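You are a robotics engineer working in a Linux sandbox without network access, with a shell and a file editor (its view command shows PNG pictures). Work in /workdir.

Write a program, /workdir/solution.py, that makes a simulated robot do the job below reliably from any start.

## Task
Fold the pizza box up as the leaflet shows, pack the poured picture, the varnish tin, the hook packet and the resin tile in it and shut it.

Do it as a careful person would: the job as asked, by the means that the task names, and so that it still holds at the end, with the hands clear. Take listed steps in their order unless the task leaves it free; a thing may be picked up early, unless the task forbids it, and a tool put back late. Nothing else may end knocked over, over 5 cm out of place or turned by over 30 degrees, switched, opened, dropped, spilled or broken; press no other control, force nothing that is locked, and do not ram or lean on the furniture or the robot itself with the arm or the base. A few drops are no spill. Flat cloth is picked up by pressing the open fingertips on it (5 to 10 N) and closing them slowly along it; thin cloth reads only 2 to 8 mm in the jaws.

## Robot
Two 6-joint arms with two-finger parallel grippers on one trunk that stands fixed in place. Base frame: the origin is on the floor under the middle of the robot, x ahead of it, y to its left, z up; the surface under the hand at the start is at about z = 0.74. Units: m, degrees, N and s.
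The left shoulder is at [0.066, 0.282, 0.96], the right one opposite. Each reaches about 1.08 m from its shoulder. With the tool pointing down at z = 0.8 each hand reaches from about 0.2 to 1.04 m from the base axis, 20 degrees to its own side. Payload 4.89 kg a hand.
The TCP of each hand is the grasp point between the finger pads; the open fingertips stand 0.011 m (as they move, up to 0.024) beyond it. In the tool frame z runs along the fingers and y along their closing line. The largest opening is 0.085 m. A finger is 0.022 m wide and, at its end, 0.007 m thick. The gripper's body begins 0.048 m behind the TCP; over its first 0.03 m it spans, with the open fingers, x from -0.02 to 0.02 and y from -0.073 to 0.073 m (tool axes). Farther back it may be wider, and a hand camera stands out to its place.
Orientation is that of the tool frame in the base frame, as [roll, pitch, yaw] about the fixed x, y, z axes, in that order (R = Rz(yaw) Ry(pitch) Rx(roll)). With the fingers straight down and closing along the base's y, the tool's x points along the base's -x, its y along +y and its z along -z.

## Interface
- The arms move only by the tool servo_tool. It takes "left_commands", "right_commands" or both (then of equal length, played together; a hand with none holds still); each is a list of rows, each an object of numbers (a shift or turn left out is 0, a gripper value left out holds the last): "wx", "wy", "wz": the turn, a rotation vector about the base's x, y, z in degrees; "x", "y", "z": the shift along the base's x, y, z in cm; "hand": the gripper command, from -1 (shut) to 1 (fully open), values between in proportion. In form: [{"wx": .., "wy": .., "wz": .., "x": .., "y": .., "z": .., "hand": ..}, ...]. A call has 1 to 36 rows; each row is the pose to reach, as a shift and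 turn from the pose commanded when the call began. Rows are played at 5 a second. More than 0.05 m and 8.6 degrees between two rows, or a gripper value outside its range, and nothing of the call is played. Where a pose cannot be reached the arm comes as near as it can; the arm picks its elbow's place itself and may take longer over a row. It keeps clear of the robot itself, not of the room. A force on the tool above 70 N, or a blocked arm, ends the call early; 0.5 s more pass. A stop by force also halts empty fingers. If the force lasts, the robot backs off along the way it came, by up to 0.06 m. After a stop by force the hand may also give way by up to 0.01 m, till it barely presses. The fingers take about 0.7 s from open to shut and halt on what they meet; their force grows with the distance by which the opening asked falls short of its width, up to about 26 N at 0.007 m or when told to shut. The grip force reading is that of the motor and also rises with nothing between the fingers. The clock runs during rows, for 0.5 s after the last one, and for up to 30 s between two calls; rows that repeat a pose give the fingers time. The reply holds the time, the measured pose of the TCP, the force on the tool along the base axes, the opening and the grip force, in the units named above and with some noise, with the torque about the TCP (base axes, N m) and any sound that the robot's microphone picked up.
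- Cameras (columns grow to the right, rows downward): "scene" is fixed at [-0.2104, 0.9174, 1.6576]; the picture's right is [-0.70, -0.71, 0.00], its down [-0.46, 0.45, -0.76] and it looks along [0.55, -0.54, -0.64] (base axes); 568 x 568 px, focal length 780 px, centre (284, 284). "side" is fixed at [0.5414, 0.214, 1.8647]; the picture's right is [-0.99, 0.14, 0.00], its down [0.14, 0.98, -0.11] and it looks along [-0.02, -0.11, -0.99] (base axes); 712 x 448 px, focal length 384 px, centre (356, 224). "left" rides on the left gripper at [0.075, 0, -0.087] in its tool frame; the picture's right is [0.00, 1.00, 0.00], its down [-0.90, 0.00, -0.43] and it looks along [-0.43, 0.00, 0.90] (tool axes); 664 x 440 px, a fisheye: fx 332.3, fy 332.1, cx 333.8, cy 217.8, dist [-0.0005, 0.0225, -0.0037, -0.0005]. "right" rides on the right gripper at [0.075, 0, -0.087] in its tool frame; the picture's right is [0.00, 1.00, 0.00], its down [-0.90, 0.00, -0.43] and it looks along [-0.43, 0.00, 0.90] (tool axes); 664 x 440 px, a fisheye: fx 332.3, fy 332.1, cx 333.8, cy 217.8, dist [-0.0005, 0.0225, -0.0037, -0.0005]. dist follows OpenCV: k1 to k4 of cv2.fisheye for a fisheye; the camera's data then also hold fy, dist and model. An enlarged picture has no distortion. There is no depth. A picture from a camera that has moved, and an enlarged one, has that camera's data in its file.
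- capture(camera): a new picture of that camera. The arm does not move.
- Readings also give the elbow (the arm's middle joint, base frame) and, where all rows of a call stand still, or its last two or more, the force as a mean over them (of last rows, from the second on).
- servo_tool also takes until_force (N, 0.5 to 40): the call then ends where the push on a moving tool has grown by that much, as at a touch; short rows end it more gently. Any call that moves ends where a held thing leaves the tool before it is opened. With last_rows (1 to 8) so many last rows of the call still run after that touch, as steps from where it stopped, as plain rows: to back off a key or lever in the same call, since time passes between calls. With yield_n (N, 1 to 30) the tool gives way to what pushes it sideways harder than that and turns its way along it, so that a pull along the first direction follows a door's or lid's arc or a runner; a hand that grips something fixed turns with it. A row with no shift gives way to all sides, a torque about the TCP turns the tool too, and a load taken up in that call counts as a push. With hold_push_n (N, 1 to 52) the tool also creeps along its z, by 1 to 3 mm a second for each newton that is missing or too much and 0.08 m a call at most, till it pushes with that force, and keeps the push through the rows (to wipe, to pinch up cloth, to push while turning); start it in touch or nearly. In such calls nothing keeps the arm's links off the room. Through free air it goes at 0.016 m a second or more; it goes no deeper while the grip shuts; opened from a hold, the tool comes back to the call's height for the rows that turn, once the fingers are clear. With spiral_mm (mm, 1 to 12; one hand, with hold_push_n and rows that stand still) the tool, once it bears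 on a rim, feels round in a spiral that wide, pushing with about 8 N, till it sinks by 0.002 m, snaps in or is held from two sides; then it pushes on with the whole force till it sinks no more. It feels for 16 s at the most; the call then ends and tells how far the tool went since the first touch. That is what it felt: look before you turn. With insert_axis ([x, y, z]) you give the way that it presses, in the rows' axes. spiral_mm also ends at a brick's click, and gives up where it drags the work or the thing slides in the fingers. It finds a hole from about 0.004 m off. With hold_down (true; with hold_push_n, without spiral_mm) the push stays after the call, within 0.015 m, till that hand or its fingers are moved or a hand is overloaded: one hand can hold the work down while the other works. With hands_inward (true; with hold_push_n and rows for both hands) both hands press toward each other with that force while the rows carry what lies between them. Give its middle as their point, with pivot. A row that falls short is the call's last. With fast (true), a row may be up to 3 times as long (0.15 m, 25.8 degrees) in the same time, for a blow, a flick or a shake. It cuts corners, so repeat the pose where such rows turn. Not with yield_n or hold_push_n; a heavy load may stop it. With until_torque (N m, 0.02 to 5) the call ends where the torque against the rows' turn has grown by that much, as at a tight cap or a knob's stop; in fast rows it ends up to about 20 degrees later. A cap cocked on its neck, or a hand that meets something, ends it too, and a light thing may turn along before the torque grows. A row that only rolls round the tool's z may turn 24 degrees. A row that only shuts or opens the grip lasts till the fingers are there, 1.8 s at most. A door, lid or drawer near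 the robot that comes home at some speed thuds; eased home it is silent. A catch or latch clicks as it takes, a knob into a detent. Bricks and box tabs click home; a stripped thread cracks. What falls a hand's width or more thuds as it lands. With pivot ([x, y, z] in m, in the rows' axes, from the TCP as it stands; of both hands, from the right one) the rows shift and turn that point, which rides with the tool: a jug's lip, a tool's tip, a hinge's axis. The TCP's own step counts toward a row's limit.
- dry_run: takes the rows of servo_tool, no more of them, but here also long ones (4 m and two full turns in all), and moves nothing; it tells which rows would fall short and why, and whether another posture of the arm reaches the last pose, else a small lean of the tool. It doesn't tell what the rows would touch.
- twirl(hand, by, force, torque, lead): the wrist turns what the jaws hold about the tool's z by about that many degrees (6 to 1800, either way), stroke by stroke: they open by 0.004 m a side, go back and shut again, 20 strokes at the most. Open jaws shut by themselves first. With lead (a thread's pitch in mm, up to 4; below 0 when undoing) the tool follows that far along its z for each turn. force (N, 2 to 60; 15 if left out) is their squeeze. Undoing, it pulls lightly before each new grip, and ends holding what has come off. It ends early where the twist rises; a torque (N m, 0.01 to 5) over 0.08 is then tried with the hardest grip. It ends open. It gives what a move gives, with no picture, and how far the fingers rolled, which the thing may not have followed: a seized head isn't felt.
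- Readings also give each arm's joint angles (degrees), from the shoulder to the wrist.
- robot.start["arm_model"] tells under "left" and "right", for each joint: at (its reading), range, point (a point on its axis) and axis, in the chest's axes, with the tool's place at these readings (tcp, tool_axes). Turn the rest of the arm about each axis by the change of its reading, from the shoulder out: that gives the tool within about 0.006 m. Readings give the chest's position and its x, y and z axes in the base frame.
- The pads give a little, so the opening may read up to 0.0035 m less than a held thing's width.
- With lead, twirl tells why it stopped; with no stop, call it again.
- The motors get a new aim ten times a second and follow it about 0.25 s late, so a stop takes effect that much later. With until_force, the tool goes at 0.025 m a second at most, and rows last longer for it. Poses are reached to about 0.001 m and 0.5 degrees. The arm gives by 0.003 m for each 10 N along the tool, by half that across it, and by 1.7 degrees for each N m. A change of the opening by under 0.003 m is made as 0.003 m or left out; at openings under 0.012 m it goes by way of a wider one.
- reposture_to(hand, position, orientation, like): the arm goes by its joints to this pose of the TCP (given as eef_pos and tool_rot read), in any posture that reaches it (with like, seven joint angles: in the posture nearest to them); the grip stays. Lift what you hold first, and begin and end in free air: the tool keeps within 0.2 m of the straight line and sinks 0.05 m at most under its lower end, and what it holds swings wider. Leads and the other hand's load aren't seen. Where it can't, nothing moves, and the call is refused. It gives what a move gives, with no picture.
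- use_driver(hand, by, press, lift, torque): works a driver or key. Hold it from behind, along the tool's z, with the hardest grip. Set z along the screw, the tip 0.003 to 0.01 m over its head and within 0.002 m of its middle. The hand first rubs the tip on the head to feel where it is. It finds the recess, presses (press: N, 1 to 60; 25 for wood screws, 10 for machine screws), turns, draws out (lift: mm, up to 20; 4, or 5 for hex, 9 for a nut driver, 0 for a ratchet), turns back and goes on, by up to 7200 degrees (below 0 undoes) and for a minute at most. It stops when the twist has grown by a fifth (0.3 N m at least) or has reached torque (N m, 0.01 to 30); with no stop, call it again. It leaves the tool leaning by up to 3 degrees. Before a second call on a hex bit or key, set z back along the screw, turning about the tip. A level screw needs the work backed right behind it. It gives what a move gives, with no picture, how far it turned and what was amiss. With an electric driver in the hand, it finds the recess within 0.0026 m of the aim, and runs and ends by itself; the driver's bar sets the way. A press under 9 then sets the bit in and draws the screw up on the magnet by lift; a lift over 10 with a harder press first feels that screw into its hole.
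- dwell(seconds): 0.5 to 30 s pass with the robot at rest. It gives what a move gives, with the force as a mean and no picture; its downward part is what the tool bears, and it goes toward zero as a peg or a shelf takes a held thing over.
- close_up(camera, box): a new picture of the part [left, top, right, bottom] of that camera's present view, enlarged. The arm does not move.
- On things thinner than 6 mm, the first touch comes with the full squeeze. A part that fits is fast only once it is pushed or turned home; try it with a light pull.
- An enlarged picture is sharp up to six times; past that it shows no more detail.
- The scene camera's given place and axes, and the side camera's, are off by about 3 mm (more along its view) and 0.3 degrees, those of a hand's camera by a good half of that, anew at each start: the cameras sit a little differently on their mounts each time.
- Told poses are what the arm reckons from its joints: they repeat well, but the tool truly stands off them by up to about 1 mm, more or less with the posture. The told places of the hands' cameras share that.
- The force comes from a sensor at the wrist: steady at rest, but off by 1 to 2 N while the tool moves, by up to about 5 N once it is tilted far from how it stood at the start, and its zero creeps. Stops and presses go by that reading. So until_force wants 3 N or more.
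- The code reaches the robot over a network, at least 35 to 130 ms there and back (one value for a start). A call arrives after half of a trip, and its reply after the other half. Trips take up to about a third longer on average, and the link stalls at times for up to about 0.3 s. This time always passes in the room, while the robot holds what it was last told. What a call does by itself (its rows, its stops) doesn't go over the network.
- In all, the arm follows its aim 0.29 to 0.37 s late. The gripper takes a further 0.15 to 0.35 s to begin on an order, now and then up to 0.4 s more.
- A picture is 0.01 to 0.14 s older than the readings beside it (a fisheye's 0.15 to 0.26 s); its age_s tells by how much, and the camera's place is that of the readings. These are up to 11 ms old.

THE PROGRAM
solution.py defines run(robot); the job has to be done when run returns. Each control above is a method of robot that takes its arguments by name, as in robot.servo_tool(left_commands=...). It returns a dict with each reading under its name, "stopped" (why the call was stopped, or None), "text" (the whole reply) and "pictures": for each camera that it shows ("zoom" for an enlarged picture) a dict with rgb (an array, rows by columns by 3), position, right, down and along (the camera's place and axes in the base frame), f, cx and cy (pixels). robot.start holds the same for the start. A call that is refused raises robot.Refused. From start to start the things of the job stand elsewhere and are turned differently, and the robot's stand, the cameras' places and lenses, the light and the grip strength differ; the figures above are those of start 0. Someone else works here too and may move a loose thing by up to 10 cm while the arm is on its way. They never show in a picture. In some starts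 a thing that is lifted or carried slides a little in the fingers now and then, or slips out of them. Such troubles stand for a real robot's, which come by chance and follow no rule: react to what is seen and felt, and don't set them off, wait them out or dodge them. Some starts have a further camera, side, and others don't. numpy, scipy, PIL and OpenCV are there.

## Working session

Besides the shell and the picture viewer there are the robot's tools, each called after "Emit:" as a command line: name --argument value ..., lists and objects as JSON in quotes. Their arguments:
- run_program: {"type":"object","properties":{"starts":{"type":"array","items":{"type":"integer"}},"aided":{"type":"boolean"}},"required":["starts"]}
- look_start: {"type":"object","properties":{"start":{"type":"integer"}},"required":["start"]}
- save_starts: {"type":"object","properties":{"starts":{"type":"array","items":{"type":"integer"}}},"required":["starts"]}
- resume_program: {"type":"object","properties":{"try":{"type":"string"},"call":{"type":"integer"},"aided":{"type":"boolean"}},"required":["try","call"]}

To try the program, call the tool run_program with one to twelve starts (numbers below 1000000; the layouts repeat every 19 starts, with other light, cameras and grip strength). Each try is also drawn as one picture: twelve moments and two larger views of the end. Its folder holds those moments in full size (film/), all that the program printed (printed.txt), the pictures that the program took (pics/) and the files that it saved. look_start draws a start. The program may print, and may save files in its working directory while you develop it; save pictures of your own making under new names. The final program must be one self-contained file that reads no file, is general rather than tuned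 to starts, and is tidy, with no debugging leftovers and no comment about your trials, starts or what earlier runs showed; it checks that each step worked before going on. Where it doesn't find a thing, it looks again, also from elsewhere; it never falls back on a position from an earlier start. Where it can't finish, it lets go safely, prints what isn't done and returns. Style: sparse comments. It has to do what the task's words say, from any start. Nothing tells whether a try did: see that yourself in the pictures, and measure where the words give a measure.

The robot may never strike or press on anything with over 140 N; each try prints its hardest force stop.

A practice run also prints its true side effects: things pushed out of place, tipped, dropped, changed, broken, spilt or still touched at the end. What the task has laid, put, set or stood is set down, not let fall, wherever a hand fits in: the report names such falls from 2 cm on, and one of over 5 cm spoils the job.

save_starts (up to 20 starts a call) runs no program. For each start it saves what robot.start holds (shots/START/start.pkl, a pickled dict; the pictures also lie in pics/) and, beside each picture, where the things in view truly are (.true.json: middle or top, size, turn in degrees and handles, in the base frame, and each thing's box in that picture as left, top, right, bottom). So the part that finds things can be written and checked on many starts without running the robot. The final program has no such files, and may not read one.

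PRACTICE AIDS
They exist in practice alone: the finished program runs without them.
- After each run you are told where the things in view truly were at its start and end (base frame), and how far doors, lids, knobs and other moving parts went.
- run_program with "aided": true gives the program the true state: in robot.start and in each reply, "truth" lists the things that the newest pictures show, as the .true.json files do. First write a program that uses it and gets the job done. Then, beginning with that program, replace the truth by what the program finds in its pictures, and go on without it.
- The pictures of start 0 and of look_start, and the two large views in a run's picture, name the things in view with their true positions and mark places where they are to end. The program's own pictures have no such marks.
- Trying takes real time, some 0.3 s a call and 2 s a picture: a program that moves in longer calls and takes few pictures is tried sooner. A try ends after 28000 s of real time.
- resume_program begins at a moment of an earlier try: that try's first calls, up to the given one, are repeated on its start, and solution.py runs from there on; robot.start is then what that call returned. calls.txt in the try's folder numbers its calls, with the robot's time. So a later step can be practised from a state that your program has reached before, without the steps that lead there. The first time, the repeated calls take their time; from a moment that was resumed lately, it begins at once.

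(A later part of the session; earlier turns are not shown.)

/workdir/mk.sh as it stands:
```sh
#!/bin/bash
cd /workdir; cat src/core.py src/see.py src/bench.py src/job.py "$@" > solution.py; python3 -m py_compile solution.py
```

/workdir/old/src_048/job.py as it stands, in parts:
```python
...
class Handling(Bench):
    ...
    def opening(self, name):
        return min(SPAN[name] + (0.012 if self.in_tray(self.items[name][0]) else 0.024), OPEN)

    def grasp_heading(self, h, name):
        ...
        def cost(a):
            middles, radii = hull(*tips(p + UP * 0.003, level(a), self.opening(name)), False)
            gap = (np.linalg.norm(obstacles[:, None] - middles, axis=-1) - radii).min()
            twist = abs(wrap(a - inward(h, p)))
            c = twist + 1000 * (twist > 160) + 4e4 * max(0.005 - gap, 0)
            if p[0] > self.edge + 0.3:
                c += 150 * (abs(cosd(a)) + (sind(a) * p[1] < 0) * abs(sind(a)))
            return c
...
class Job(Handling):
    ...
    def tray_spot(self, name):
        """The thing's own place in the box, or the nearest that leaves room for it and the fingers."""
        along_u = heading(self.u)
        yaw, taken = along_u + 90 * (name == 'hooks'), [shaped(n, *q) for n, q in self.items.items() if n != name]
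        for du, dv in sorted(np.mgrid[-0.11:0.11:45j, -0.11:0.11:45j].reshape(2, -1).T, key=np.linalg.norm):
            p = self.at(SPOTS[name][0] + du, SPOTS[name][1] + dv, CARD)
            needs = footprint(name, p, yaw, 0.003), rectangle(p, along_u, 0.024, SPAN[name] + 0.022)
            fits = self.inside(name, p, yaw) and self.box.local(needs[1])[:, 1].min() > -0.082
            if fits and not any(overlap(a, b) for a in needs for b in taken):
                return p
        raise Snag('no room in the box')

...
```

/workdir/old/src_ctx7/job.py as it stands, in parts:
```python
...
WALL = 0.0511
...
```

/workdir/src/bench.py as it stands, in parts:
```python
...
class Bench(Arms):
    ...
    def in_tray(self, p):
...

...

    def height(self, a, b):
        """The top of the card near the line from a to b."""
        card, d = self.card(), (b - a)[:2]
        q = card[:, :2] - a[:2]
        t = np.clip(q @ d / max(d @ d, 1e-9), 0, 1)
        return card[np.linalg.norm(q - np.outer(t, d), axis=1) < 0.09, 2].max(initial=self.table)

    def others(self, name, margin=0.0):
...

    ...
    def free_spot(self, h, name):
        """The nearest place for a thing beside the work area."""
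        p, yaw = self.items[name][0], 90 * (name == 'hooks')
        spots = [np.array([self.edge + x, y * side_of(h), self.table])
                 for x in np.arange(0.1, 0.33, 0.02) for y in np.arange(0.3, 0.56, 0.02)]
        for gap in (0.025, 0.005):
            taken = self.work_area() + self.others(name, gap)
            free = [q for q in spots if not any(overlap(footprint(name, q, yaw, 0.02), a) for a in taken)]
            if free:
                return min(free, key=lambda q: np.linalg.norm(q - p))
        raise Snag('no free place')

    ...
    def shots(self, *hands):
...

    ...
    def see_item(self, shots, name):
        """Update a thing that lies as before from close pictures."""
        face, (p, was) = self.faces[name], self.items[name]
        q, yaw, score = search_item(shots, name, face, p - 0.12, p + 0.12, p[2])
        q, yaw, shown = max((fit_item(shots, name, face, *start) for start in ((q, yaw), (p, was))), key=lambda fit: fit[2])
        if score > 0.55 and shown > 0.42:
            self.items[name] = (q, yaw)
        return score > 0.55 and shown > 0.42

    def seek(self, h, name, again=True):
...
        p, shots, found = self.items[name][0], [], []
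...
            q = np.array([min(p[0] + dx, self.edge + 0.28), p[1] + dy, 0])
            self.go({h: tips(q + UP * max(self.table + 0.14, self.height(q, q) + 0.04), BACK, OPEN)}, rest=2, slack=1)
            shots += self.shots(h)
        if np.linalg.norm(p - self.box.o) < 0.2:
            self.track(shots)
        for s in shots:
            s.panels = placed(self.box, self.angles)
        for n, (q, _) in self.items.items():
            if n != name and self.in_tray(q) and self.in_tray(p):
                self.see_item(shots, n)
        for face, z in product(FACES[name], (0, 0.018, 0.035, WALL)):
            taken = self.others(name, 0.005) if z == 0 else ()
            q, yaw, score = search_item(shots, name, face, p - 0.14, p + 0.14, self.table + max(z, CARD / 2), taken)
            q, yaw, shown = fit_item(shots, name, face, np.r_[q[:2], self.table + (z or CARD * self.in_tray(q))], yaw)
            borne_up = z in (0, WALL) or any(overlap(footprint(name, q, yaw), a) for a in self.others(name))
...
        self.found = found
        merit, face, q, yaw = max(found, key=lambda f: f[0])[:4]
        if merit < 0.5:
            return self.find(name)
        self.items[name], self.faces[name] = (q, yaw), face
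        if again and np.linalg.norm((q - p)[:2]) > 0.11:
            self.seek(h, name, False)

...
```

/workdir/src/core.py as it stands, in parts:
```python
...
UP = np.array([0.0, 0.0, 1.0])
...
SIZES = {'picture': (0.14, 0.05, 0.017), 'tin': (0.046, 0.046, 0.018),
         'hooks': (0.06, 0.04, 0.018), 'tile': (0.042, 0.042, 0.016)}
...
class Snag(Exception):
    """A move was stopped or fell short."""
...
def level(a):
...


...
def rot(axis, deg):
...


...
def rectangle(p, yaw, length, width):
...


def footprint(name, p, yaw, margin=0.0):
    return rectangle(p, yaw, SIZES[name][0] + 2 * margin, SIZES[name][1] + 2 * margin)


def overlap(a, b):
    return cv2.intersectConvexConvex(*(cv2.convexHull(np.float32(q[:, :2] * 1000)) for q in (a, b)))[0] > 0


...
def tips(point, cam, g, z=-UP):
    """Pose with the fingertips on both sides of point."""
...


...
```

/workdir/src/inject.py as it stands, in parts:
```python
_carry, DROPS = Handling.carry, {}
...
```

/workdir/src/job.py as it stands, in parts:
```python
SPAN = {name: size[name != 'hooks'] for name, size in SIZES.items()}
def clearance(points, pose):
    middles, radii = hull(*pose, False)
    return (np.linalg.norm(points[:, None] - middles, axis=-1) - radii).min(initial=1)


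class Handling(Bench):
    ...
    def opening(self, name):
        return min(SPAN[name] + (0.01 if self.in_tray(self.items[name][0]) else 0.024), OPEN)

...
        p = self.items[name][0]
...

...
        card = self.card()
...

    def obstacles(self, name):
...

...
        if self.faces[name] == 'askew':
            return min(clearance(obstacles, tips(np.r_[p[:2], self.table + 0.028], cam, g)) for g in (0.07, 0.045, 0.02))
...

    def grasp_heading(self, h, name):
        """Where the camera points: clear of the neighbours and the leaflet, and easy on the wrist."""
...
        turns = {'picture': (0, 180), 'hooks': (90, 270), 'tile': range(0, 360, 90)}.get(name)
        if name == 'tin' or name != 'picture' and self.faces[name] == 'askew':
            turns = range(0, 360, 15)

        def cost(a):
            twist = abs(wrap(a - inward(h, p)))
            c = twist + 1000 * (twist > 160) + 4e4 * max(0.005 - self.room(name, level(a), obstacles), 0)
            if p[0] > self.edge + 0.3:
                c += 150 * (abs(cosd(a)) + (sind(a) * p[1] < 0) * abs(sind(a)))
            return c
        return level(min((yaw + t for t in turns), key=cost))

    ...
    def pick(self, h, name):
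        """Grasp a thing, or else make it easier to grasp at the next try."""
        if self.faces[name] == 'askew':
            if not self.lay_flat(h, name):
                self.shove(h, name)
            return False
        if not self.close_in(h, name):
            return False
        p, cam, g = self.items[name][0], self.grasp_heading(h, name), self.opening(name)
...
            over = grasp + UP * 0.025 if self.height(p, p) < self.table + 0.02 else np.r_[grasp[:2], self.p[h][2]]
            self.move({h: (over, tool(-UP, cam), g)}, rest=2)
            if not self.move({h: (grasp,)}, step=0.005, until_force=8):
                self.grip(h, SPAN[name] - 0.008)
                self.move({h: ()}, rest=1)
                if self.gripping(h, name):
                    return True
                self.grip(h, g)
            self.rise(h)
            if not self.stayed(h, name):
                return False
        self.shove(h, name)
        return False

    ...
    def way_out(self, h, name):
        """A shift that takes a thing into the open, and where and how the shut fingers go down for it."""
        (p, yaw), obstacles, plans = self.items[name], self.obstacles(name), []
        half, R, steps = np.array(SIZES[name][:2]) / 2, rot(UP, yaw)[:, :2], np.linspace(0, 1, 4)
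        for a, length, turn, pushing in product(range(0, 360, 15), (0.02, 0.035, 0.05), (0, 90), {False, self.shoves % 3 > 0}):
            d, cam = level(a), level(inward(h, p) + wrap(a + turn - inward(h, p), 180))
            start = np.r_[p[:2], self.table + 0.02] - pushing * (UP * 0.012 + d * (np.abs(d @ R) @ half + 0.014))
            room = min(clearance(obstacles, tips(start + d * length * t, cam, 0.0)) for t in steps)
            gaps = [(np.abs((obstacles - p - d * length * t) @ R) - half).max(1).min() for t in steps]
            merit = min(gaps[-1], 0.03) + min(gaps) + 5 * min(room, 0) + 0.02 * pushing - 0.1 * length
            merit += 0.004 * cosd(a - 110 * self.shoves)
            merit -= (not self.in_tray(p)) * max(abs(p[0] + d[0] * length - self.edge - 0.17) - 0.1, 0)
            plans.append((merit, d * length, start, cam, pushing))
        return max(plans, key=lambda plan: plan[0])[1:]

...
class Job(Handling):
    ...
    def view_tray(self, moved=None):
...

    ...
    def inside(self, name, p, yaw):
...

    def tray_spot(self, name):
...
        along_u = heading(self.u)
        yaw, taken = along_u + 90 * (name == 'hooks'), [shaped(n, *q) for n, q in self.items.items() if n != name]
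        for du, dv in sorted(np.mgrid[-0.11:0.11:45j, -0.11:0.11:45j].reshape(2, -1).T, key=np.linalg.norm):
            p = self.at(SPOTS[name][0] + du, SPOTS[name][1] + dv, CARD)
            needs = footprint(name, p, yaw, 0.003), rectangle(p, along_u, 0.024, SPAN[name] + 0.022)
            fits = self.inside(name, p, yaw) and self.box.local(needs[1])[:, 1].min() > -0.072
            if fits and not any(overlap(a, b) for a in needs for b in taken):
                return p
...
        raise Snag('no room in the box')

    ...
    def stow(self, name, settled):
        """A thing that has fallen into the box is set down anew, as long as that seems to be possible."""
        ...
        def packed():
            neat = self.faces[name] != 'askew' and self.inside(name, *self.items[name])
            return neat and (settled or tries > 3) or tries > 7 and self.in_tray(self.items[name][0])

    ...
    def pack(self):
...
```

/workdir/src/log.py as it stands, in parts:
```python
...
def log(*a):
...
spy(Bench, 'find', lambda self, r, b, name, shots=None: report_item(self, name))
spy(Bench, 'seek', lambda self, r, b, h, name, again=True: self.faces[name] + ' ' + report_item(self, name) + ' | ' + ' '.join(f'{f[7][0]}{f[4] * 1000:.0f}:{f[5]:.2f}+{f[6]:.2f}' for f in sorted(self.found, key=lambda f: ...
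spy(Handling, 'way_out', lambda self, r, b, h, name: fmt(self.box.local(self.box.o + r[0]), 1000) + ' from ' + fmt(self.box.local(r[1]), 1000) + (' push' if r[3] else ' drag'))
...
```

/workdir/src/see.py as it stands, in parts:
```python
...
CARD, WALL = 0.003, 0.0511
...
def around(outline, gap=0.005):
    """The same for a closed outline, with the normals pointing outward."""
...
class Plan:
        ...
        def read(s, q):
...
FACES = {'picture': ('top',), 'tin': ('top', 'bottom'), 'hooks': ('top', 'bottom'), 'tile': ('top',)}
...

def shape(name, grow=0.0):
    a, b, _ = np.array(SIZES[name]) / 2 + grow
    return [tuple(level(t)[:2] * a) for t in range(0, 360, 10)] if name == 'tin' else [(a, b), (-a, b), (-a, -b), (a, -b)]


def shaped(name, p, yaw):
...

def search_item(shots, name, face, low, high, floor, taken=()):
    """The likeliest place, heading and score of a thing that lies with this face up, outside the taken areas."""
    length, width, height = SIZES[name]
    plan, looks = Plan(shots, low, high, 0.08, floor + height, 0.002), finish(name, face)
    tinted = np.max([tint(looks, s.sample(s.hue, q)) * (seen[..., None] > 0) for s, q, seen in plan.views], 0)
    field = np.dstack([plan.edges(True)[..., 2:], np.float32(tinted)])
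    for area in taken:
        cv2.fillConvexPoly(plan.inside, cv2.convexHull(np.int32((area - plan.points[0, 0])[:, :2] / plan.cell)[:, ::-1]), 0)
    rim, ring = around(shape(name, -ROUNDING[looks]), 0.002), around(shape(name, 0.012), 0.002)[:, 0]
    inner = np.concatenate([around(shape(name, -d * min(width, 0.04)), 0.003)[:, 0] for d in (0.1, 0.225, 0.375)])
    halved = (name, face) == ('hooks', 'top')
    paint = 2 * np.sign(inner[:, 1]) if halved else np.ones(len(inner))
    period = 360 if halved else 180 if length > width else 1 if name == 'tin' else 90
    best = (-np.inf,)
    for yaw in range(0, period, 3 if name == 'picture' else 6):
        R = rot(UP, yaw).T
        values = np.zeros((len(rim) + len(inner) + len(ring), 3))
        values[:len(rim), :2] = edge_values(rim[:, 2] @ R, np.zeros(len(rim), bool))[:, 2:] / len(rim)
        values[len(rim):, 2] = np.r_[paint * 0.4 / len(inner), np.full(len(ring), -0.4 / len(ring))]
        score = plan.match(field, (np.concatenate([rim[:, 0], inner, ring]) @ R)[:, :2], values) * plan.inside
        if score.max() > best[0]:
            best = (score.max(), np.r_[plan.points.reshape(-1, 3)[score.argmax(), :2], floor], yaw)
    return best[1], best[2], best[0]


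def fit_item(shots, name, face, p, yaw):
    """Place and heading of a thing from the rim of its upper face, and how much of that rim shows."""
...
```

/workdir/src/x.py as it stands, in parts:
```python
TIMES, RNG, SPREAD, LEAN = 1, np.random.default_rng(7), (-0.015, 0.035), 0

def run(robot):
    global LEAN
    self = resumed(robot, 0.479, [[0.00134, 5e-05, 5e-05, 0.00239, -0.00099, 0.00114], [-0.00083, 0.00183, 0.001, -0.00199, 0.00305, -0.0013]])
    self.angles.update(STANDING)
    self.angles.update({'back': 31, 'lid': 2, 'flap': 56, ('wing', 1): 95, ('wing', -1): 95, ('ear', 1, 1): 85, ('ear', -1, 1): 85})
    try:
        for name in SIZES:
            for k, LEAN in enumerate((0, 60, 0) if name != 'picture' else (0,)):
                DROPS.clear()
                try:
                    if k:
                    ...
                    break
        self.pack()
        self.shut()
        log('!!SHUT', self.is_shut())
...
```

```bash
cd /workdir
python3 - <<'E'
s=open('src/job.py').read()
a=s.index("    def obstacles(self, name):"); b=s.index("    def grasp_heading(self, h, name):")
s=s[:a]+'''    def grasp_point(self, name):
        p = self.items[name][0]
        return p + UP * (0.007 if self.in_tray(p) else 0.003)

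    def walls(self):
        card = self.card()
        return card[card[:, 2] > self.table + 0.01]

    def obstacles(self, name):
        return np.concatenate([around(a[:, :2])[:, 0] + UP * (a[0, 2] + 0.015) for a in self.others(name)] + [self.walls()])

    def room(self, name, cam, obstacles):
        """How far the fingers stay from these points as they close on a thing."""
        p = self.grasp_point(name)
        if self.faces[name] == 'askew':
            return min(clearance(obstacles, tips(np.r_[p[:2], self.table + 0.028], cam, g)) for g in (0.07, 0.045, 0.02))
        return clearance(obstacles, tips(p, cam, self.opening(name)))

'''+s[b:]
s=s.replace("        p, yaw = self.items[name]\n        turns = {'picture'","        (p, yaw), obstacles = self.items[name], self.obstacles(name)\n        turns = {'picture'")
s=s.replace("self.room(name, level(a)), 0)","self.room(name, level(a), obstacles), 0)")
s=s.replace('''        if self.room(name, cam) > -0.004:
            grasp = tips(p + UP * 0.003, cam, SPAN[name])[0]''','''        if self.room(name, cam, self.walls()) > -0.004:
            grasp = tips(self.grasp_point(name), cam, SPAN[name])[0]''')
s=s.replace("- radii).min()\n","- radii).min(initial=1)\n")
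s=s.replace("SPAN[name] + (0.012 if self.in_tray","SPAN[name] + (0.01 if self.in_tray")
s=s.replace('''        raise Snag('no room in the box')''','''        for n, (p, _) in self.items.items():
            if n != name and self.inside(name, p, yaw):
                return p + UP * SIZES[n][2]
        raise Snag('no room in the box')''')
s=s.replace('''"""The thing's own place in the box, or the nearest that leaves room for it and the fingers."""''','''"""The thing's own place in the box, or the nearest with room for it and the fingers, or else the top of another."""''')
s=s.replace("settled or tries > 4","settled or tries > 3")
open('src/job.py','w').write(s)
s=open('src/bench.py').read()
s=s.replace("found.append((score + shown / 2, face if score > 0.72 and shown > 0.42 and borne_up else 'askew', q, yaw, z, score, shown, face))",
 "merit = score + shown / 2\n            found.append((merit, face if merit > 0.95 and shown > 0.42 and borne_up else 'askew', q, yaw, z, score, shown, face))")
open('src/bench.py','w').write(s)
s=open('src/x.py').read()
s=s.replace("default_rng(5)","default_rng(7)").replace("enumerate((0, 50, 0) if name != 'picture' else (50, 0))","enumerate((0, 60, 0) if name != 'picture' else (0,))")
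open('src/x.py','w').write(s)
E
./mk.sh src/log.py src/resume.py src/inject.py src/x.py
```

```text
(no output)
```

Emit:
resume_program --try "048_start44" --call 249 --aided true

```text
start 44: the program ran to its end; ended at 2629 s after 1059 calls; force stops 0; side effects: none; picture: runs/058_start44/film.png
truly, at the start (base frame, m): pizza box middle [0.709, -0.025, 0.741], turned 160.0 degrees; poured picture middle [0.681, 0.353, 0.748], turned 142.0 degrees; pizza box inside top [0.708, -0.027, 0.743], turned 160.0 degrees; varnish tin middle [0.563, 0.153, 0.749], turned 24.0 degrees; hook packet middle [0.607, -0.462, 0.749], turned 178.0 degrees; resin tile middle [0.736, -0.397, 0.748], turned -114.0 degrees; pizza box right front ear middle [0.641, 0.129, 0.741], turned to -0.0 degrees (shut 90.0, open 0.0); pizza box right side middle [0.6, 0.014, 0.741], turned to 0.0 degrees (shut 90.0, open 0.0); pizza box lid middle [0.629, -0.248, 0.741], turned to 0.0 degrees (shut 90.0, open 0.0); pizza box lid flap middle [0.592, -0.352, 0.741], turned to 0.0 degrees (shut 90.0, open 0.0); pizza box right lid wing middle [0.529, -0.215, 0.741], turned to 0.0 degrees (shut 90.0, open 0.0); pizza box left lid wing middle [0.728, -0.286, 0.741], turned to 0.0 degrees (shut 90.0, open 0.0); pizza box front wall middle [0.75, 0.089, 0.741], turned to -0.0 degrees (shut 90.0, open 0.0); pizza box wall top middle [0.759, 0.114, 0.741], turned to -0.0 degrees (shut 90.0, open 0.0); pizza box back wall middle [0.668, -0.139, 0.741], turned to -0.0 degrees (shut 90.0, open 0.0); pizza box inner wall middle [0.768, 0.14, 0.741], turned to 0.0 degrees (shut 90.0, open 0.0)
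truly, at the end (base frame, m): pizza box middle [0.556, -0.01, 0.741], turned 177.0 degrees; poured picture middle [0.592, -0.477, 0.748], turned 0.0 degrees; pizza box inside top [0.556, -0.011, 0.743], turned 177.0 degrees; varnish tin middle [0.54, 0.032, 0.752], turned 152.0 degrees; hook packet middle [0.628, 0.032, 0.752], turned -93.0 degrees; resin tile middle [0.491, -0.013, 0.751], turned 179.0 degrees; pizza box lid flap middle [0.541, -0.314, 0.867], turned to 54.8 degrees (shut 90.0, open 0.0); pizza box left lid wing middle [0.631, -0.229, 0.823], turned to 95.0 degrees (shut 90.0, open 0.0); pizza box lid middle [0.545, -0.23, 0.805], turned to 0.8 degrees (shut 90.0, open 0.0); pizza box right lid wing middle [0.46, -0.22, 0.823], turned to 95.2 degrees (shut 90.0, open 0.0); pizza box back wall middle [0.55, -0.128, 0.752], turned to 26.6 degrees (shut 90.0, open 0.0); pizza box left back ear middle [0.615, -0.107, 0.765], turned to 87.4 degrees (shut 90.0, open 0.0); pizza box right back ear middle [0.487, -0.101, 0.765], turned to 86.2 degrees (shut 90.0, open 0.0); pizza box wall top middle [0.561, 0.084, 0.789], turned to 92.5 degrees (shut 90.0, open 0.0); pizza box front wall middle [0.561, 0.087, 0.766], turned to 89.4 degrees (shut 90.0, open 0.0); pizza box left front ear middle [0.623, 0.081, 0.765], turned to 89.6 degrees (shut 90.0, open 0.0)
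truly, parts that move: pizza box right front ear turns from 90 (shut) to 0 (open) degrees: -0 at the start, -0 to 89.6 on the way, 89.6 at the end; pizza box right side turns from 90 (shut) to 0 (open) degrees: 0 at the start, 0 to 90 on the way, 90 at the end; pizza box lid turns from 90 (shut) to 0 (open) degrees: 0 at the start, 0 to 2.2 on the way, 0.8 at the end; pizza box lid flap turns from 90 (shut) to 0 (open) degrees: 0 at the start, 0 to 56.8 on the way, 54.8 at the end; pizza box right lid wing turns from 90 (shut) to 0 (open) degrees: 0 at the start, 0 to 95.2 on the way, 95.2 at the end; pizza box left lid wing turns from 90 (shut) to 0 (open) degrees: 0 at the start, 0 to 95.1 on the way, 95 at the end; pizza box front wall turns from 90 (shut) to 0 (open) degrees: -0 at the start, -0 to 89.4 on the way, 89.4 at the end; pizza box wall top turns from 90 (shut) to 0 (open) degrees: -0 at the start, -0 to 92.6 on the way, 92.5 at the end
```

```bash
cd /workdir && ./P | grep -v "held thing left" | sed 's/ | \([^ ]*\) .*/ \1/' | head -90; grep "grip<lay_flat" runs/058*/log.txt | cut -c1-100 | head -20
```

```text
### /workdir/runs/058_start44
DROP picture 0 [38 -75]
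seek top picture [35 -44 3] y100 err[2 -2] z37 tilt21 t0:0.82+0.59
way_out [-50 -1 0] from [163 -61 8] push
seek top picture [22 -49 3] y102 err[-0 3] z35 tilt19 t0:0.88+0.55
way_out [-35 -0 0] from [151 -45 8] push
seek askew picture [26 -46 18] y102 err[4 -0] z35 tilt19 t18:0.95+0.41
700 lay_flat<pick F[137 -303 41]f[-1 0 5]w0 !!['stopped in row 16 (left hand): LEFT']
seek top picture [161 -309 0] y177 err[-1 1] z8 tilt0 t0:1.01+0.67
lay_flat !!True
!!PACKED picture ('[-1 52 11]', 0)
DROP tin 0 [-38 -63]
seek top tin [-38 -64 3] y90 err[1 1] z12 tilt0 t0:1.08+0.74
way_out [17 31 0] from [-40 -63 20] drag
seek top tin [-24 -36 3] y89 err[-1 2] z12 tilt0 t0:1.21+0.75
!!PACKED tin ('[-51 -23 12]', 0)
DROP tin 60 [-35 -69]
907 grip<dev_carry F[-35 -68 140]f[2 -1 -3]w85 !!['heard: thud']
seek top tin [-35 -43 3] y90 err[-1 3] z12 tilt0 t0:1.15+0.66
!!PACKED tin ('[-51 -24 12]', 0)
DROP tin 0 [-24 -94]
seek top tin [-25 -93 51] y89 err[-0 1] z60 tilt2 t51:1.13+0.57
!!PACKED tin ('[-51 -24 12]', 0)
DROP hooks 0 [91 5]
seek top hooks [89 3 51] y45 err[-1 1] z58 tilt0 t51:0.95+0.68
!!PACKED hooks ('[2 -19 12]', 0)
DROP hooks 60 [6 -63]
seek top hooks [-6 -44 3] y15 err[-1 1] z12 tilt0 t0:1.02+0.95
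way_out [-5 -19 0] from [6 0 8] push
seek top hooks [-10 -54 3] y12 err[-1 1] z12 tilt0 t0:0.96+0.94
way_out [48 14 0] from [-53 -66 8] push
seek top hooks [32 -52 3] y3 err[-1 1] z12 tilt0 t0:0.96+0.91
way_out [10 18 0] from [33 -52 20] drag
seek top hooks [33 -51 3] y2 err[-0 1] z12 tilt0 t0:0.93+0.95
way_out [19 5 0] from [-7 -62 8] push
seek top hooks [45 -50 3] y-1 err[-1 1] z12 tilt0 t0:1.00+0.91
!!PACKED hooks ('[46 -49 12]', 0)
way_out [-14 14 0] from [45 -49 20] drag
seek top hooks [42 -48 3] y-1 err[-1 2] z12 tilt0 t0:0.98+0.83
way_out [-14 14 0] from [42 -48 20] drag
seek top hooks [40 -46 3] y-1 err[-1 1] z12 tilt0 t0:1.04+0.94
way_out [19 5 0] from [0 -57 8] push
seek top hooks [53 -44 3] y-5 err[-1 1] z12 tilt0 t0:0.99+0.91
way_out [-17 10 0] from [53 -44 20] drag
seek top hooks [50 -42 3] y-5 err[-0 1] z12 tilt0 t0:0.97+0.94
!!FAILED not out
DROP tile 0 [106 7]
seek top tile [134 91 0] y123 err[-0 1] z8 tilt0 t0:0.97+0.69
seek top tile [134 91 0] y123 err[-0 1] z8 tilt0 t0:0.97+0.69
!!PACKED tile ('[3 -25 11]', 0)
1610 carry<dev_carry F[46 -307 100]f[1 1 -1]w34 !!['stopped in row 15 (left hand): LEFT']
seek top tile [41 -249 0] y111 err[0 2] z8 tilt0 t0:0.95+0.63
DROP tile 60 [10 -67]
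seek askew tile [-67 -20 18] y87 err[-70 -8] z24 tilt90 t18:0.59+0.44
lay_flat !!False
way_out [50 1 0] from [-67 -20 20] drag
seek askew tile [-25 -20 18] y90 err[-50 -7] z24 tilt90 t18:0.53+0.35
lay_flat !!False
way_out [17 -10 0] from [-25 -20 20] drag
seek askew tile [-21 -22 18] y90 err[-48 -7] z24 tilt90 t18:0.56+0.32
lay_flat !!False
way_out [1 -50 0] from [-21 -22 20] drag
seek askew tile [-19 -63 18] y101 err[-47 27] z24 tilt90 t18:0.51+0.40
lay_flat !!False
way_out [-44 25 0] from [-19 -63 20] drag
seek askew tile [-61 -41 18] y169 err[-89 5] z24 tilt90 t18:0.56+0.35
lay_flat !!False
way_out [50 1 0] from [-61 -41 20] drag
seek askew tile [31 -64 3] y90 err[2 30] z24 tilt90 t0:0.41+0.63
lay_flat !!False
way_out [0 -20 0] from [30 -29 8] push
seek askew tile [26 -44 51] y90 err[-3 9] z24 tilt90 t51:0.53+0.52
seek top tile [64 -311 0] y94 err[-1 2] z8 tilt0 t0:0.90+0.71
lay_flat !!True
!!PACKED tile ('[1 47 28]', 0)
DROP tile 0 [66 41]
seek top tile [63 40 35] y137 err[-1 2] z43 tilt32 t35:0.78+0.59
!!SNAG set_down<put_in ('something is in the way',)
seek top tile [61 35 18] y135 err[0 0] z28 tilt0 t18:0.84+0.70
way_out [-33 11 0] from [62 38 20] drag
seek top tile [27 48 18] y137 err[-0 -1] z28 tilt0 t18:0.78+0.48
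!!PACKED tile ('[0 47 28]', 0)
DROP picture 0 [28 51]
seek top picture [27 50 3] y-104 err[1 1] z36 tilt20 t0:0.83+0.50
way_out [18 9 0] from [-19 29 8] push
seek askew picture [38 60 35] y-99 err[0 -3] z38 tilt22 t35:0.82+0.43
seek top picture [69 466 0] y-177 err[-1 0] z8 tilt0 t0:1.04+0.75
lay_flat !!True
!!SNAG tray_spot<put_in ('no room in the box',)
seek top picture [64 466 0] y-178 err[-1 -0] z8 tilt0 t0:1.05+0.68
690 grip<lay_flat F[26 -46 64]f[0 1 -0]w50 
703 grip<lay_flat F[137 -303 42]f[0 0 0]w59 
1666 grip<lay_flat F[-68 -20 49]f[0 1 -1]w0 
1704 grip<lay_flat F[-24 -20 49]f[1 1 -0]w0 
1743 grip<lay_flat F[-21 -22 49]f[0 1 -0]w0 
1784 grip<lay_flat F[-18 -63 50]f[0 1 -0]w0 
1826 grip<lay_flat F[-61 -41 49]f[0 1 -0]w0 
1864 grip<lay_flat F[31 -64 50]f[0 1 -0]w0 
1901 grip<lay_flat F[26 -44 50]f[0 1 -0]w18 box[13.2 3.9]y-3 
1910 grip<lay_flat F[39 -323 46]f[1 -0 -3]w27 
2269 grip<lay_flat L[38 59 60]f[-3 0 9]w50 e++=99 s+=92 
2280 grip<lay_flat L[70 470 56]f[-0 -1 -0]w59 
```

```bash
cd /workdir
python3 - <<'E'
s=open('src/job.py').read()
a=s.index("    def walls(self):"); b=s.index("    def obstacles(self, name):")
w=s[a:b]; s=s[:a]+s[b:]
s=s.replace("""        half, R, steps = np.array(SIZES[name][:2]) / 2, rot(UP, yaw)[:, :2], np.linspace(0, 1, 4)
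""","""        corners, steps = shaped(name, p, yaw) - p, np.linspace(0, 1, 4)
""")
s=s.replace("d * (np.abs(d @ R) @ half + 0.014))","d * ((corners @ d).max() + 0.014))")
s=s.replace("gaps = [(np.abs((obstacles - p - d * length * t) @ R) - half).max(1).min() for t in steps]","gaps = [distance(obstacles, name, p + d * length * t, yaw) for t in steps]")
open('src/job.py','w').write(s)
s=open('src/core.py').read()
s=s.replace('''def overlap(a, b):''','''def distance(points, name, p, yaw):
    """How far the nearest of the points lies outside a thing's footprint."""
    return (np.abs((points - p) @ rot(UP, yaw)[:, :2]) - np.array(SIZES[name][:2]) / 2).max(1).min(initial=1)


def overlap(a, b):''')
open('src/core.py','w').write(s)
s=open('src/bench.py').read()
s=s.replace("    def height(self, a, b):",w+"    def height(self, a, b):")
a=s.index("        for face, z in product(FACES[name]"); b=s.index("        self.found = found")
s=s[:a]+'''        for face, z, taken in product(FACES[name], (0, 0.018, 0.035, WALL), ([], self.others(name, 0.005))):
            q, yaw, score = search_item(shots, name, face, p - 0.14, p + 0.14, self.table + max(z, CARD / 2), taken)
            q, yaw, shown = fit_item(shots, name, face, np.r_[q[:2], self.table + (z or CARD * self.in_tray(q))], yaw)
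            merit, on_wall = score + shown / 2, distance(self.walls(), name, q, yaw) < -0.004 * (name != 'tin') - 0.008 * (name == 'tin')
            on_thing = any(overlap(footprint(name, q, yaw), a) for a in self.others(name))
            flat = merit > 0.95 and shown > 0.42 and (z == WALL if on_wall else z == 0 or z < WALL and on_thing)
            if flat or taken:
                found.append((merit, face if flat else 'askew', q, yaw, z, score, shown, face))
'''+s[b:]
s=s.replace(" < -0.004 * (name != 'tin') - 0.008 * (name == 'tin')"," < -0.004")
open('src/bench.py','w').write(s)
E
grep -n "def seek" -A34 src/bench.py
```

```text
229:    def seek(self, h, name, again=True):
230-        """Make out from three sides how a thing has come to lie near its last place: flat or askew."""
231-        p, shots, found = self.items[name][0], [], []
232-        for dx, dy in ((0.0, -0.07), (0.06, 0), (0.0, 0.07)):
233-            q = np.array([min(p[0] + dx, self.edge + 0.28), p[1] + dy, 0])
234-            self.go({h: tips(q + UP * max(self.table + 0.14, self.height(q, q) + 0.04), BACK, OPEN)}, rest=2, slack=1)
235-            shots += self.shots(h)
236-        if np.linalg.norm(p - self.box.o) < 0.2:
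237-            self.track(shots)
238-        for s in shots:
239-            s.panels = placed(self.box, self.angles)
240-        for n, (q, _) in self.items.items():
241-            if n != name and self.in_tray(q) and self.in_tray(p):
242-                self.see_item(shots, n)
243-        for face, z, taken in product(FACES[name], (0, 0.018, 0.035, WALL), ([], self.others(name, 0.005))):
244-            q, yaw, score = search_item(shots, name, face, p - 0.14, p + 0.14, self.table + max(z, CARD / 2), taken)
245-            q, yaw, shown = fit_item(shots, name, face, np.r_[q[:2], self.table + (z or CARD * self.in_tray(q))], yaw)
246-            merit, on_wall = score + shown / 2, distance(self.walls(), name, q, yaw) < -0.004
247-            on_thing = any(overlap(footprint(name, q, yaw), a) for a in self.others(name))
248-            flat = merit > 0.95 and shown > 0.42 and (z == WALL if on_wall else z == 0 or z < WALL and on_thing)
249-            if flat or taken:
250-                found.append((merit, face if flat else 'askew', q, yaw, z, score, shown, face))
251-        self.found = found
252-        merit, face, q, yaw = max(found, key=lambda f: f[0])[:4]
253-        if merit < 0.5:
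254-            return self.find(name)
255-        self.items[name], self.faces[name] = (q, yaw), face
256-        if again and np.linalg.norm((q - p)[:2]) > 0.11:
257-            self.seek(h, name, False)
258-
259-    def survey(self):
260-        shots = []
261-        for x in (0.5, 0.62, 0.4):
262-            shots += self.overview(x)
263-            edge = find_edge(shots, self.table)
```

```bash
cd /workdir && python3 - <<'E'
s=open('src/core.py').read()
s=s.replace('''    return (np.abs((points - p) @ rot(UP, yaw)[:, :2]) - np.array(SIZES[name][:2]) / 2).max(1).min(initial=1)''','''    q = np.abs((points - p) @ rot(UP, yaw)[:, :2])
    if name == 'tin':
        q = np.linalg.norm(q, axis=1, keepdims=True)
    return (q - np.array(SIZES[name][:2]) / 2).max(1).min(initial=1)''').replace("outside a thing's footprint.","outside a thing's outline.")
open('src/core.py','w').write(s)
s=open('src/bench.py').read()
s=s.replace("found.append((merit, face if flat else 'askew', q, yaw, z, score, shown, face))\n        self.found = found\n","found.append((merit, face if flat else 'askew', q, yaw))\n")
s=s.replace("max(found, key=lambda f: f[0])[:4]","max(found, key=lambda f: f[0])")
open('src/bench.py','w').write(s)
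s=open('src/log.py').read()
a=s.index(" + ' | ' + ' '.join(f'{f[7]"); b=s.index("\n",a)
s=s[:a]+")"+s[b:]
open('src/log.py','w').write(s)
s=open('src/x.py').read()
s=s.replace("default_rng(7)","default_rng(11)").replace("enumerate((0, 60, 0) if name != 'picture' else (0,))","enumerate((0, 60) if name != 'hooks' else (0,))").replace("        self.pack()\n","        for name in SIZES:\n            DROPS[name] = 9\n        self.pack()\n")
open('src/x.py','w').write(s)
E
./mk.sh src/log.py src/resume.py src/inject.py src/x.py
```

```text
(no output)
```

Emit:
resume_program --try "048_start44" --call 249 --aided true

```text
start 44: the program ran to its end; ended at 2144 s after 805 calls; force stops 0; side effects: none; picture: runs/059_start44/film.png
truly, at the start (base frame, m): pizza box middle [0.709, -0.025, 0.741], turned 160.0 degrees; poured picture middle [0.681, 0.353, 0.748], turned 142.0 degrees; pizza box inside top [0.708, -0.027, 0.743], turned 160.0 degrees; varnish tin middle [0.563, 0.153, 0.749], turned 24.0 degrees; hook packet middle [0.607, -0.462, 0.749], turned 178.0 degrees; resin tile middle [0.736, -0.397, 0.748], turned -114.0 degrees; pizza box right front ear middle [0.641, 0.129, 0.741], turned to -0.0 degrees (shut 90.0, open 0.0); pizza box right side middle [0.6, 0.014, 0.741], turned to 0.0 degrees (shut 90.0, open 0.0); pizza box lid middle [0.629, -0.248, 0.741], turned to 0.0 degrees (shut 90.0, open 0.0); pizza box lid flap middle [0.592, -0.352, 0.741], turned to 0.0 degrees (shut 90.0, open 0.0); pizza box right lid wing middle [0.529, -0.215, 0.741], turned to 0.0 degrees (shut 90.0, open 0.0); pizza box left lid wing middle [0.728, -0.286, 0.741], turned to 0.0 degrees (shut 90.0, open 0.0); pizza box front wall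 middle [0.75, 0.089, 0.741], turned to -0.0 degrees (shut 90.0, open 0.0); pizza box wall top middle [0.759, 0.114, 0.741], turned to -0.0 degrees (shut 90.0, open 0.0); pizza box back wall middle [0.668, -0.139, 0.741], turned to -0.0 degrees (shut 90.0, open 0.0); pizza box inner wall middle [0.768, 0.14, 0.741], turned to 0.0 degrees (shut 90.0, open 0.0)
truly, at the end (base frame, m): pizza box middle [0.556, 0.017, 0.741], turned -177.0 degrees; poured picture middle [0.553, -0.035, 0.751], turned -85.0 degrees; pizza box inside top [0.556, 0.016, 0.743], turned -177.0 degrees; varnish tin middle [0.504, 0.039, 0.752], turned 112.0 degrees; hook packet middle [0.557, 0.037, 0.752], turned -87.0 degrees; resin tile middle [0.607, 0.045, 0.751], turned 93.0 degrees; pizza box wall top middle [0.55, 0.111, 0.789], turned to 92.3 degrees (shut 90.0, open 0.0); pizza box lid middle [0.557, 0.01, 0.789], turned to 93.0 degrees (shut 90.0, open 0.0); pizza box lid flap middle [0.551, 0.102, 0.769], turned to 86.6 degrees (shut 90.0, open 0.0); pizza box inner wall middle [0.551, 0.107, 0.766], turned to 86.9 degrees (shut 90.0, open 0.0); pizza box front wall middle [0.55, 0.114, 0.766], turned to 89.4 degrees (shut 90.0, open 0.0); pizza box right lid wing middle [0.471, 0.008, 0.77], turned to 95.1 degrees (shut 90.0, open 0.0); pizza box left lid wing middle [0.642, 0.019, 0.77], turned to 95.0 degrees (shut 90.0, open 0.0); pizza box right side middle [0.465, 0.012, 0.766], turned to 90.0 degrees (shut 90.0, open 0.0); pizza box left side middle [0.648, 0.023, 0.766], turned to 89.5 degrees (shut 90.0, open 0.0); pizza box back wall middle [0.562, -0.08, 0.766], turned to 87.4 degrees (shut 90.0, open 0.0)
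truly, parts that move: pizza box right front ear turns from 90 (shut) to 0 (open) degrees: -0 at the start, -0 to 89.6 on the way, 89.6 at the end; pizza box right side turns from 90 (shut) to 0 (open) degrees: 0 at the start, 0 to 90 on the way, 90 at the end; pizza box lid turns from 90 (shut) to 0 (open) degrees: 0 at the start, 0 to 93 on the way, 93 at the end; pizza box lid flap turns from 90 (shut) to 0 (open) degrees: 0 at the start, 0 to 104.1 on the way, 86.6 at the end; pizza box right lid wing turns from 90 (shut) to 0 (open) degrees: 0 at the start, 0 to 95.2 on the way, 95.1 at the end; pizza box left lid wing turns from 90 (shut) to 0 (open) degrees: 0 at the start, 0 to 95.1 on the way, 95 at the end; pizza box front wall turns from 90 (shut) to 0 (open) degrees: -0 at the start, -0 to 89.4 on the way, 89.4 at the end; pizza box wall top turns from 90 (shut) to 0 (open) degrees: -0 at the start, -0 to 92.5 on the way, 92.3 at the end
```

```bash
cd /workdir && ./P | grep -v "held thing left" | head -70; grep "grip<lay_flat" runs/059*/log.txt | cut -c1-100 | head -20
```

```text
### /workdir/runs/059_start44
579 carry<dev_carry F[82 -214 62]f[0 1 -0]w39 !!['stopped in row 11 (left hand): LEFT']
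seek top picture [95 -255 0] y141 err[-1 1] z8 tilt0
DROP picture 0 [42 -80]
seek askew picture [43 -68 35] y114 err[8 4] z47 tilt33
647 grip<lay_flat F[42 -68 65]f[-0 1 0]w17 back=29 box[12.1 -17.4]y2 !!['stopped in row 1 (left hand): LEFT']
seek top picture [132 -310 0] y98 err[0 -0] z8 tilt0
lay_flat !!True
!!PACKED picture ('[1 51 11]', 0)
DROP picture 60 [76 42]
seek askew picture [43 11 35] y138 err[-1 3] z38 tilt24
seek top picture [182 -298 0] y177 err[-1 1] z8 tilt0
lay_flat !!True
!!PACKED picture ('[-2 51 11]', 0)
DROP tin 0 [-21 -103]
seek bottom tin [-25 -170 0] y87 err[-0 0] z9 tilt180
!!PACKED tin ('[-52 -23 12]', 180)
DROP tin 60 [-22 -98]
1000 grip<dev_carry F[-21 -98 140]f[2 -0 -3]w85 !!['heard: thud']
seek bottom tin [-23 -63 3] y87 err[-0 1] z12 tilt180
see_item !!NO tin [-23 -63 3] y87 err[-1 1] z12 tilt180
seek bottom tin [-23 -63 3] y87 err[-0 1] z12 tilt180
lay_flat !!False
way_out [-11 33 0] from [-23 -63 20] drag
seek bottom tin [-33 -32 3] y87 err[-0 1] z12 tilt180
!!PACKED tin ('[-52 -23 12]', 180)
DROP hooks 0 [61 -3]
seek bottom hooks [56 -3 18] y-133 err[-2 1] z31 tilt49
way_out [-23 -26 0] from [59 -3 20] drag
see_item !!NO tin [-52 -24 3] y86 err[1 1] z12 tilt180
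seek bottom hooks [53 -6 18] y-143 err[-3 3] z30 tilt37
way_out [-16 -31 0] from [52 -0 20] drag
seek top hooks [57 -8 3] y35 err[0 2] z21 tilt15
way_out [-23 -26 0] from [63 -9 20] drag
see_item !!NO tin [-52 -24 3] y87 err[-0 1] z12 tilt180
seek top hooks [53 -8 3] y34 err[-1 1] z21 tilt18
way_out [-23 -26 0] from [59 -9 20] drag
see_item !!NO tin [-52 -24 3] y87 err[-0 1] z12 tilt180
seek top hooks [53 -9 3] y33 err[-1 2] z21 tilt18
way_out [-29 -19 0] from [57 -10 20] drag
see_item !!NO tin [-52 -24 3] y87 err[-0 1] z12 tilt180
seek top hooks [53 -9 3] y33 err[-1 1] z20 tilt17
way_out [-23 -26 0] from [55 -9 20] drag
see_item !!NO tin [-52 -24 3] y87 err[-0 1] z12 tilt180
seek top hooks [53 -10 3] y33 err[-1 2] z20 tilt17
way_out [-23 -26 0] from [56 -9 20] drag
see_item !!NO tin [-52 -24 3] y87 err[-0 1] z12 tilt180
seek top hooks [53 -10 3] y33 err[-1 1] z20 tilt17
!!PACKED hooks ('[54 -9 20]', 17)
DROP tile 0 [104 39]
see_item !!NO tin [-52 -24 3] y87 err[-1 -0] z12 tilt180
seek top tile [168 32 0] y111 err[-2 2] z8 tilt180
!!PACKED tile ('[-6 51 28]', 180)
DROP tile 60 [101 40]
1582 grip<dev_carry L[101 40 139]f[1 -1 2]w85 !!['heard: thud']
see_item !!NO tin [-52 -24 3] y87 err[-1 -0] z12 tilt180
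see_item !!NO hooks [54 -11 3] y35 err[2 1] z12 tilt0
seek top tile [61 2 18] y94 err[1 1] z29 tilt180
!!PACKED tile ('[-6 52 28]', 180)
see_item !!NO picture [-26 63 36] y99 err[-21 -11] z11 tilt0
see_item !!NO picture [-24 60 36] y91 err[-20 -7] z11 tilt0
see_item !!NO picture [-24 57 36] y91 err[-20 -5] z11 tilt0
seek top picture [-5 51 3] y91 err[-0 1] z11 tilt0
see_item !!NO picture [-25 60 36] y94 err[-18 -7] z11 tilt0
see_item !!NO picture [-18 59 36] y92 err[-12 -5] z11 tilt0
see_item !!NO picture [-17 58 36] y91 err[-10 -4] z11 tilt0
seek top picture [-7 51 3] y92 err[-1 1] z11 tilt0
see_item !!NO tin [-52 -25 3] y87 err[-1 1] z12 tilt180
see_item !!NO tin [-52 -25 3] y87 err[-1 1] z12 tilt180
seek bottom tin [-52 -24 3] y87 err[-0 1] z12 tilt180
647 grip<lay_flat F[42 -68 65]f[-0 1 0]w17 back=29 box[12.1 -17.4]y2 !!['stopped in row 1 (left hand
648 grip<lay_flat F[43 -67 66]f[0 0 -0]w17 
657 grip<lay_flat F[137 -319 49]f[1 -1 -2]w26 
810 grip<lay_flat F[43 10 50]f[0 0 2]w54 
823 grip<lay_flat F[180 -294 25]f[0 0 -0]w62 
1043 grip<lay_flat F[-23 -63 50]f[1 0 -0]w0 
1841 grip<lay_flat F[-52 -23 50]f[0 1 -1]w0 
```

```bash
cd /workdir
python3 - <<'E'
s=open('src/see.py').read()
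a=s.index("def shape(name, grow=0.0):"); b=s.index("def search_item(")
s=s[:a]+s[b:]
open('src/see.py','w').write(s)
s=open('src/core.py').read()
s=s.replace('''def footprint(name, p, yaw, margin=0.0):
    return rectangle(p, yaw, SIZES[name][0] + 2 * margin, SIZES[name][1] + 2 * margin)
''','''def shape(name, margin=0.0):
    a, b, _ = np.array(SIZES[name]) / 2 + margin
    return [tuple(level(t)[:2] * a) for t in range(0, 360, 10)] if name == 'tin' else [(a, b), (-a, b), (-a, -b), (a, -b)]


def footprint(name, p, yaw, margin=0.0):
    return p + np.array(shape(name, margin)) @ rot(UP, yaw).T[:2]
''').replace("outside a thing's outline.","outside a thing's footprint.")
open('src/core.py','w').write(s)
s=open('src/job.py').read()
s=s.replace("yaw, taken = along_u + 90 * (name == 'hooks'), [shaped(n, *q) for n, q in self.items.items() if n != name]","yaw, taken = along_u + 90 * (name == 'hooks'), self.others(name)")
s=s.replace("shaped(","footprint(")
open('src/job.py','w').write(s)
s=open('src/bench.py').read()
s=s.replace('''        if score > 0.55 and shown > 0.42:
            self.items[name] = (q, yaw)
        return score > 0.55 and shown > 0.42
''','''        seen = score > 0.55 and shown > 0.42 or shown > 0.8
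        if seen:
            self.items[name] = (q, yaw)
        return seen

    def can_lie(self, name, p, yaw, z):
        """Whether a thing can lie level at this place and height: on a wall, on another thing or on the floor."""
        if distance(self.walls(), name, p, yaw) < -0.004:
            return z == WALL
        if z:
            return z < WALL and any(distance(p[None], n, *q) < 0 for n, q in self.items.items() if n != name)
        return not any(overlap(footprint(name, p, yaw, -0.003), a) for a in self.others(name) if a[0, 2] < self.table + 0.01)
''')
a=s.index("            merit, on_wall = score"); b=s.index("            if flat or taken:")
s=s[:a]+'''            merit = score + shown / 2
            flat = merit > 0.95 and shown > 0.42 and self.can_lie(name, q, yaw, z)
'''+s[b:]
open('src/bench.py','w').write(s)
s=open('src/x.py').read()
s=s.replace("default_rng(11)","default_rng(2)").replace("enumerate((0, 60) if name != 'hooks' else (0,))","enumerate((0, 0) if name == 'hooks' else (0,))").replace("        self.pack()\n","        for name in SIZES:\n            self.view_tray()\n            if not self.see_item(self.shots(self.F), name):\n                self.seek(self.F, name)\n            self.stow(name, True)\n")
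open('src/x.py','w').write(s)
E
grep -n "shaped" src/*.py; ./mk.sh src/log.py src/resume.py src/inject.py src/x.py
```

```text
(no output)
```

Emit:
resume_program --try "048_start44" --call 249 --aided true

```text
start 44: the program ran to its end; ended at 1114 s after 268 calls; force stops 0; side effects: home varnish was dropped, not set down; picture: runs/060_start44/film.png
truly, at the start (base frame, m): pizza box middle [0.709, -0.025, 0.741], turned 160.0 degrees; poured picture middle [0.681, 0.353, 0.748], turned 142.0 degrees; pizza box inside top [0.708, -0.027, 0.743], turned 160.0 degrees; varnish tin middle [0.563, 0.153, 0.749], turned 24.0 degrees; hook packet middle [0.607, -0.462, 0.749], turned 178.0 degrees; resin tile middle [0.736, -0.397, 0.748], turned -114.0 degrees; pizza box right front ear middle [0.641, 0.129, 0.741], turned to -0.0 degrees (shut 90.0, open 0.0); pizza box right side middle [0.6, 0.014, 0.741], turned to 0.0 degrees (shut 90.0, open 0.0); pizza box lid middle [0.629, -0.248, 0.741], turned to 0.0 degrees (shut 90.0, open 0.0); pizza box lid flap middle [0.592, -0.352, 0.741], turned to 0.0 degrees (shut 90.0, open 0.0); pizza box right lid wing middle [0.529, -0.215, 0.741], turned to 0.0 degrees (shut 90.0, open 0.0); pizza box left lid wing middle [0.728, -0.286, 0.741], turned to 0.0 degrees (shut 90.0, open 0.0); pizza box front wall middle [0.75, 0.089, 0.741], turned to -0.0 degrees (shut 90.0, open 0.0); pizza box wall top middle [0.759, 0.114, 0.741], turned to -0.0 degrees (shut 90.0, open 0.0); pizza box back wall middle [0.668, -0.139, 0.741], turned to -0.0 degrees (shut 90.0, open 0.0); pizza box inner wall middle [0.768, 0.14, 0.741], turned to 0.0 degrees (shut 90.0, open 0.0)
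truly, at the end (base frame, m): pizza box middle [0.545, 0.302, 0.741], turned 163.0 degrees; poured picture middle [0.533, 0.32, 0.751], turned 75.0 degrees; pizza box inside top [0.545, 0.3, 0.743], turned 163.0 degrees; varnish tin middle [0.544, 0.363, 0.761], turned -42.0 degrees; hook packet middle [0.624, 0.027, 0.749], turned -45.0 degrees; resin tile middle [0.683, 0.076, 0.748], turned 104.0 degrees; pizza box left side middle [0.633, 0.275, 0.766], turned to 89.5 degrees (shut 90.0, open 0.0); pizza box left back ear middle [0.579, 0.191, 0.766], turned to 84.9 degrees (shut 90.0, open 0.0); pizza box wall top middle [0.573, 0.391, 0.789], turned to 91.1 degrees (shut 90.0, open 0.0); pizza box left lid wing middle [0.561, 0.061, 0.805], turned to 95.1 degrees (shut 90.0, open 0.0); pizza box inner wall middle [0.572, 0.387, 0.766], turned to 88.0 degrees (shut 90.0, open 0.0); pizza box front wall middle [0.574, 0.394, 0.766], turned to 89.4 degrees (shut 90.0, open 0.0); pizza box back wall middle [0.51, 0.187, 0.749], turned to 18.7 degrees (shut 90.0, open 0.0); pizza box right back ear middle [0.456, 0.229, 0.765], turned to 85.7 degrees (shut 90.0, open 0.0); pizza box lid middle [0.478, 0.083, 0.787], turned to 0.3 degrees (shut 90.0, open 0.0); pizza box right side middle [0.458, 0.328, 0.766], turned to 90.0 degrees (shut 90.0, open 0.0)
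truly, parts that move: pizza box right front ear turns from 90 (shut) to 0 (open) degrees: -0 at the start, -0 to 89.6 on the way, 89.6 at the end; pizza box right side turns from 90 (shut) to 0 (open) degrees: 0 at the start, 0 to 90 on the way, 90 at the end; pizza box lid turns from 90 (shut) to 0 (open) degrees: 0 at the start, -0.8 to 2.2 on the way, 0.3 at the end; pizza box lid flap turns from 90 (shut) to 0 (open) degrees: 0 at the start, 0 to 56.8 on the way, 56.3 at the end; pizza box right lid wing turns from 90 (shut) to 0 (open) degrees: 0 at the start, 0 to 95.2 on the way, 94.8 at the end; pizza box left lid wing turns from 90 (shut) to 0 (open) degrees: 0 at the start, 0 to 95.1 on the way, 95.1 at the end; pizza box front wall turns from 90 (shut) to 0 (open) degrees: -0 at the start, -0 to 89.6 on the way, 89.4 at the end; pizza box wall top turns from 90 (shut) to 0 (open) degrees: -0 at the start, -0 to 92.8 on the way, 91.1 at the end
```

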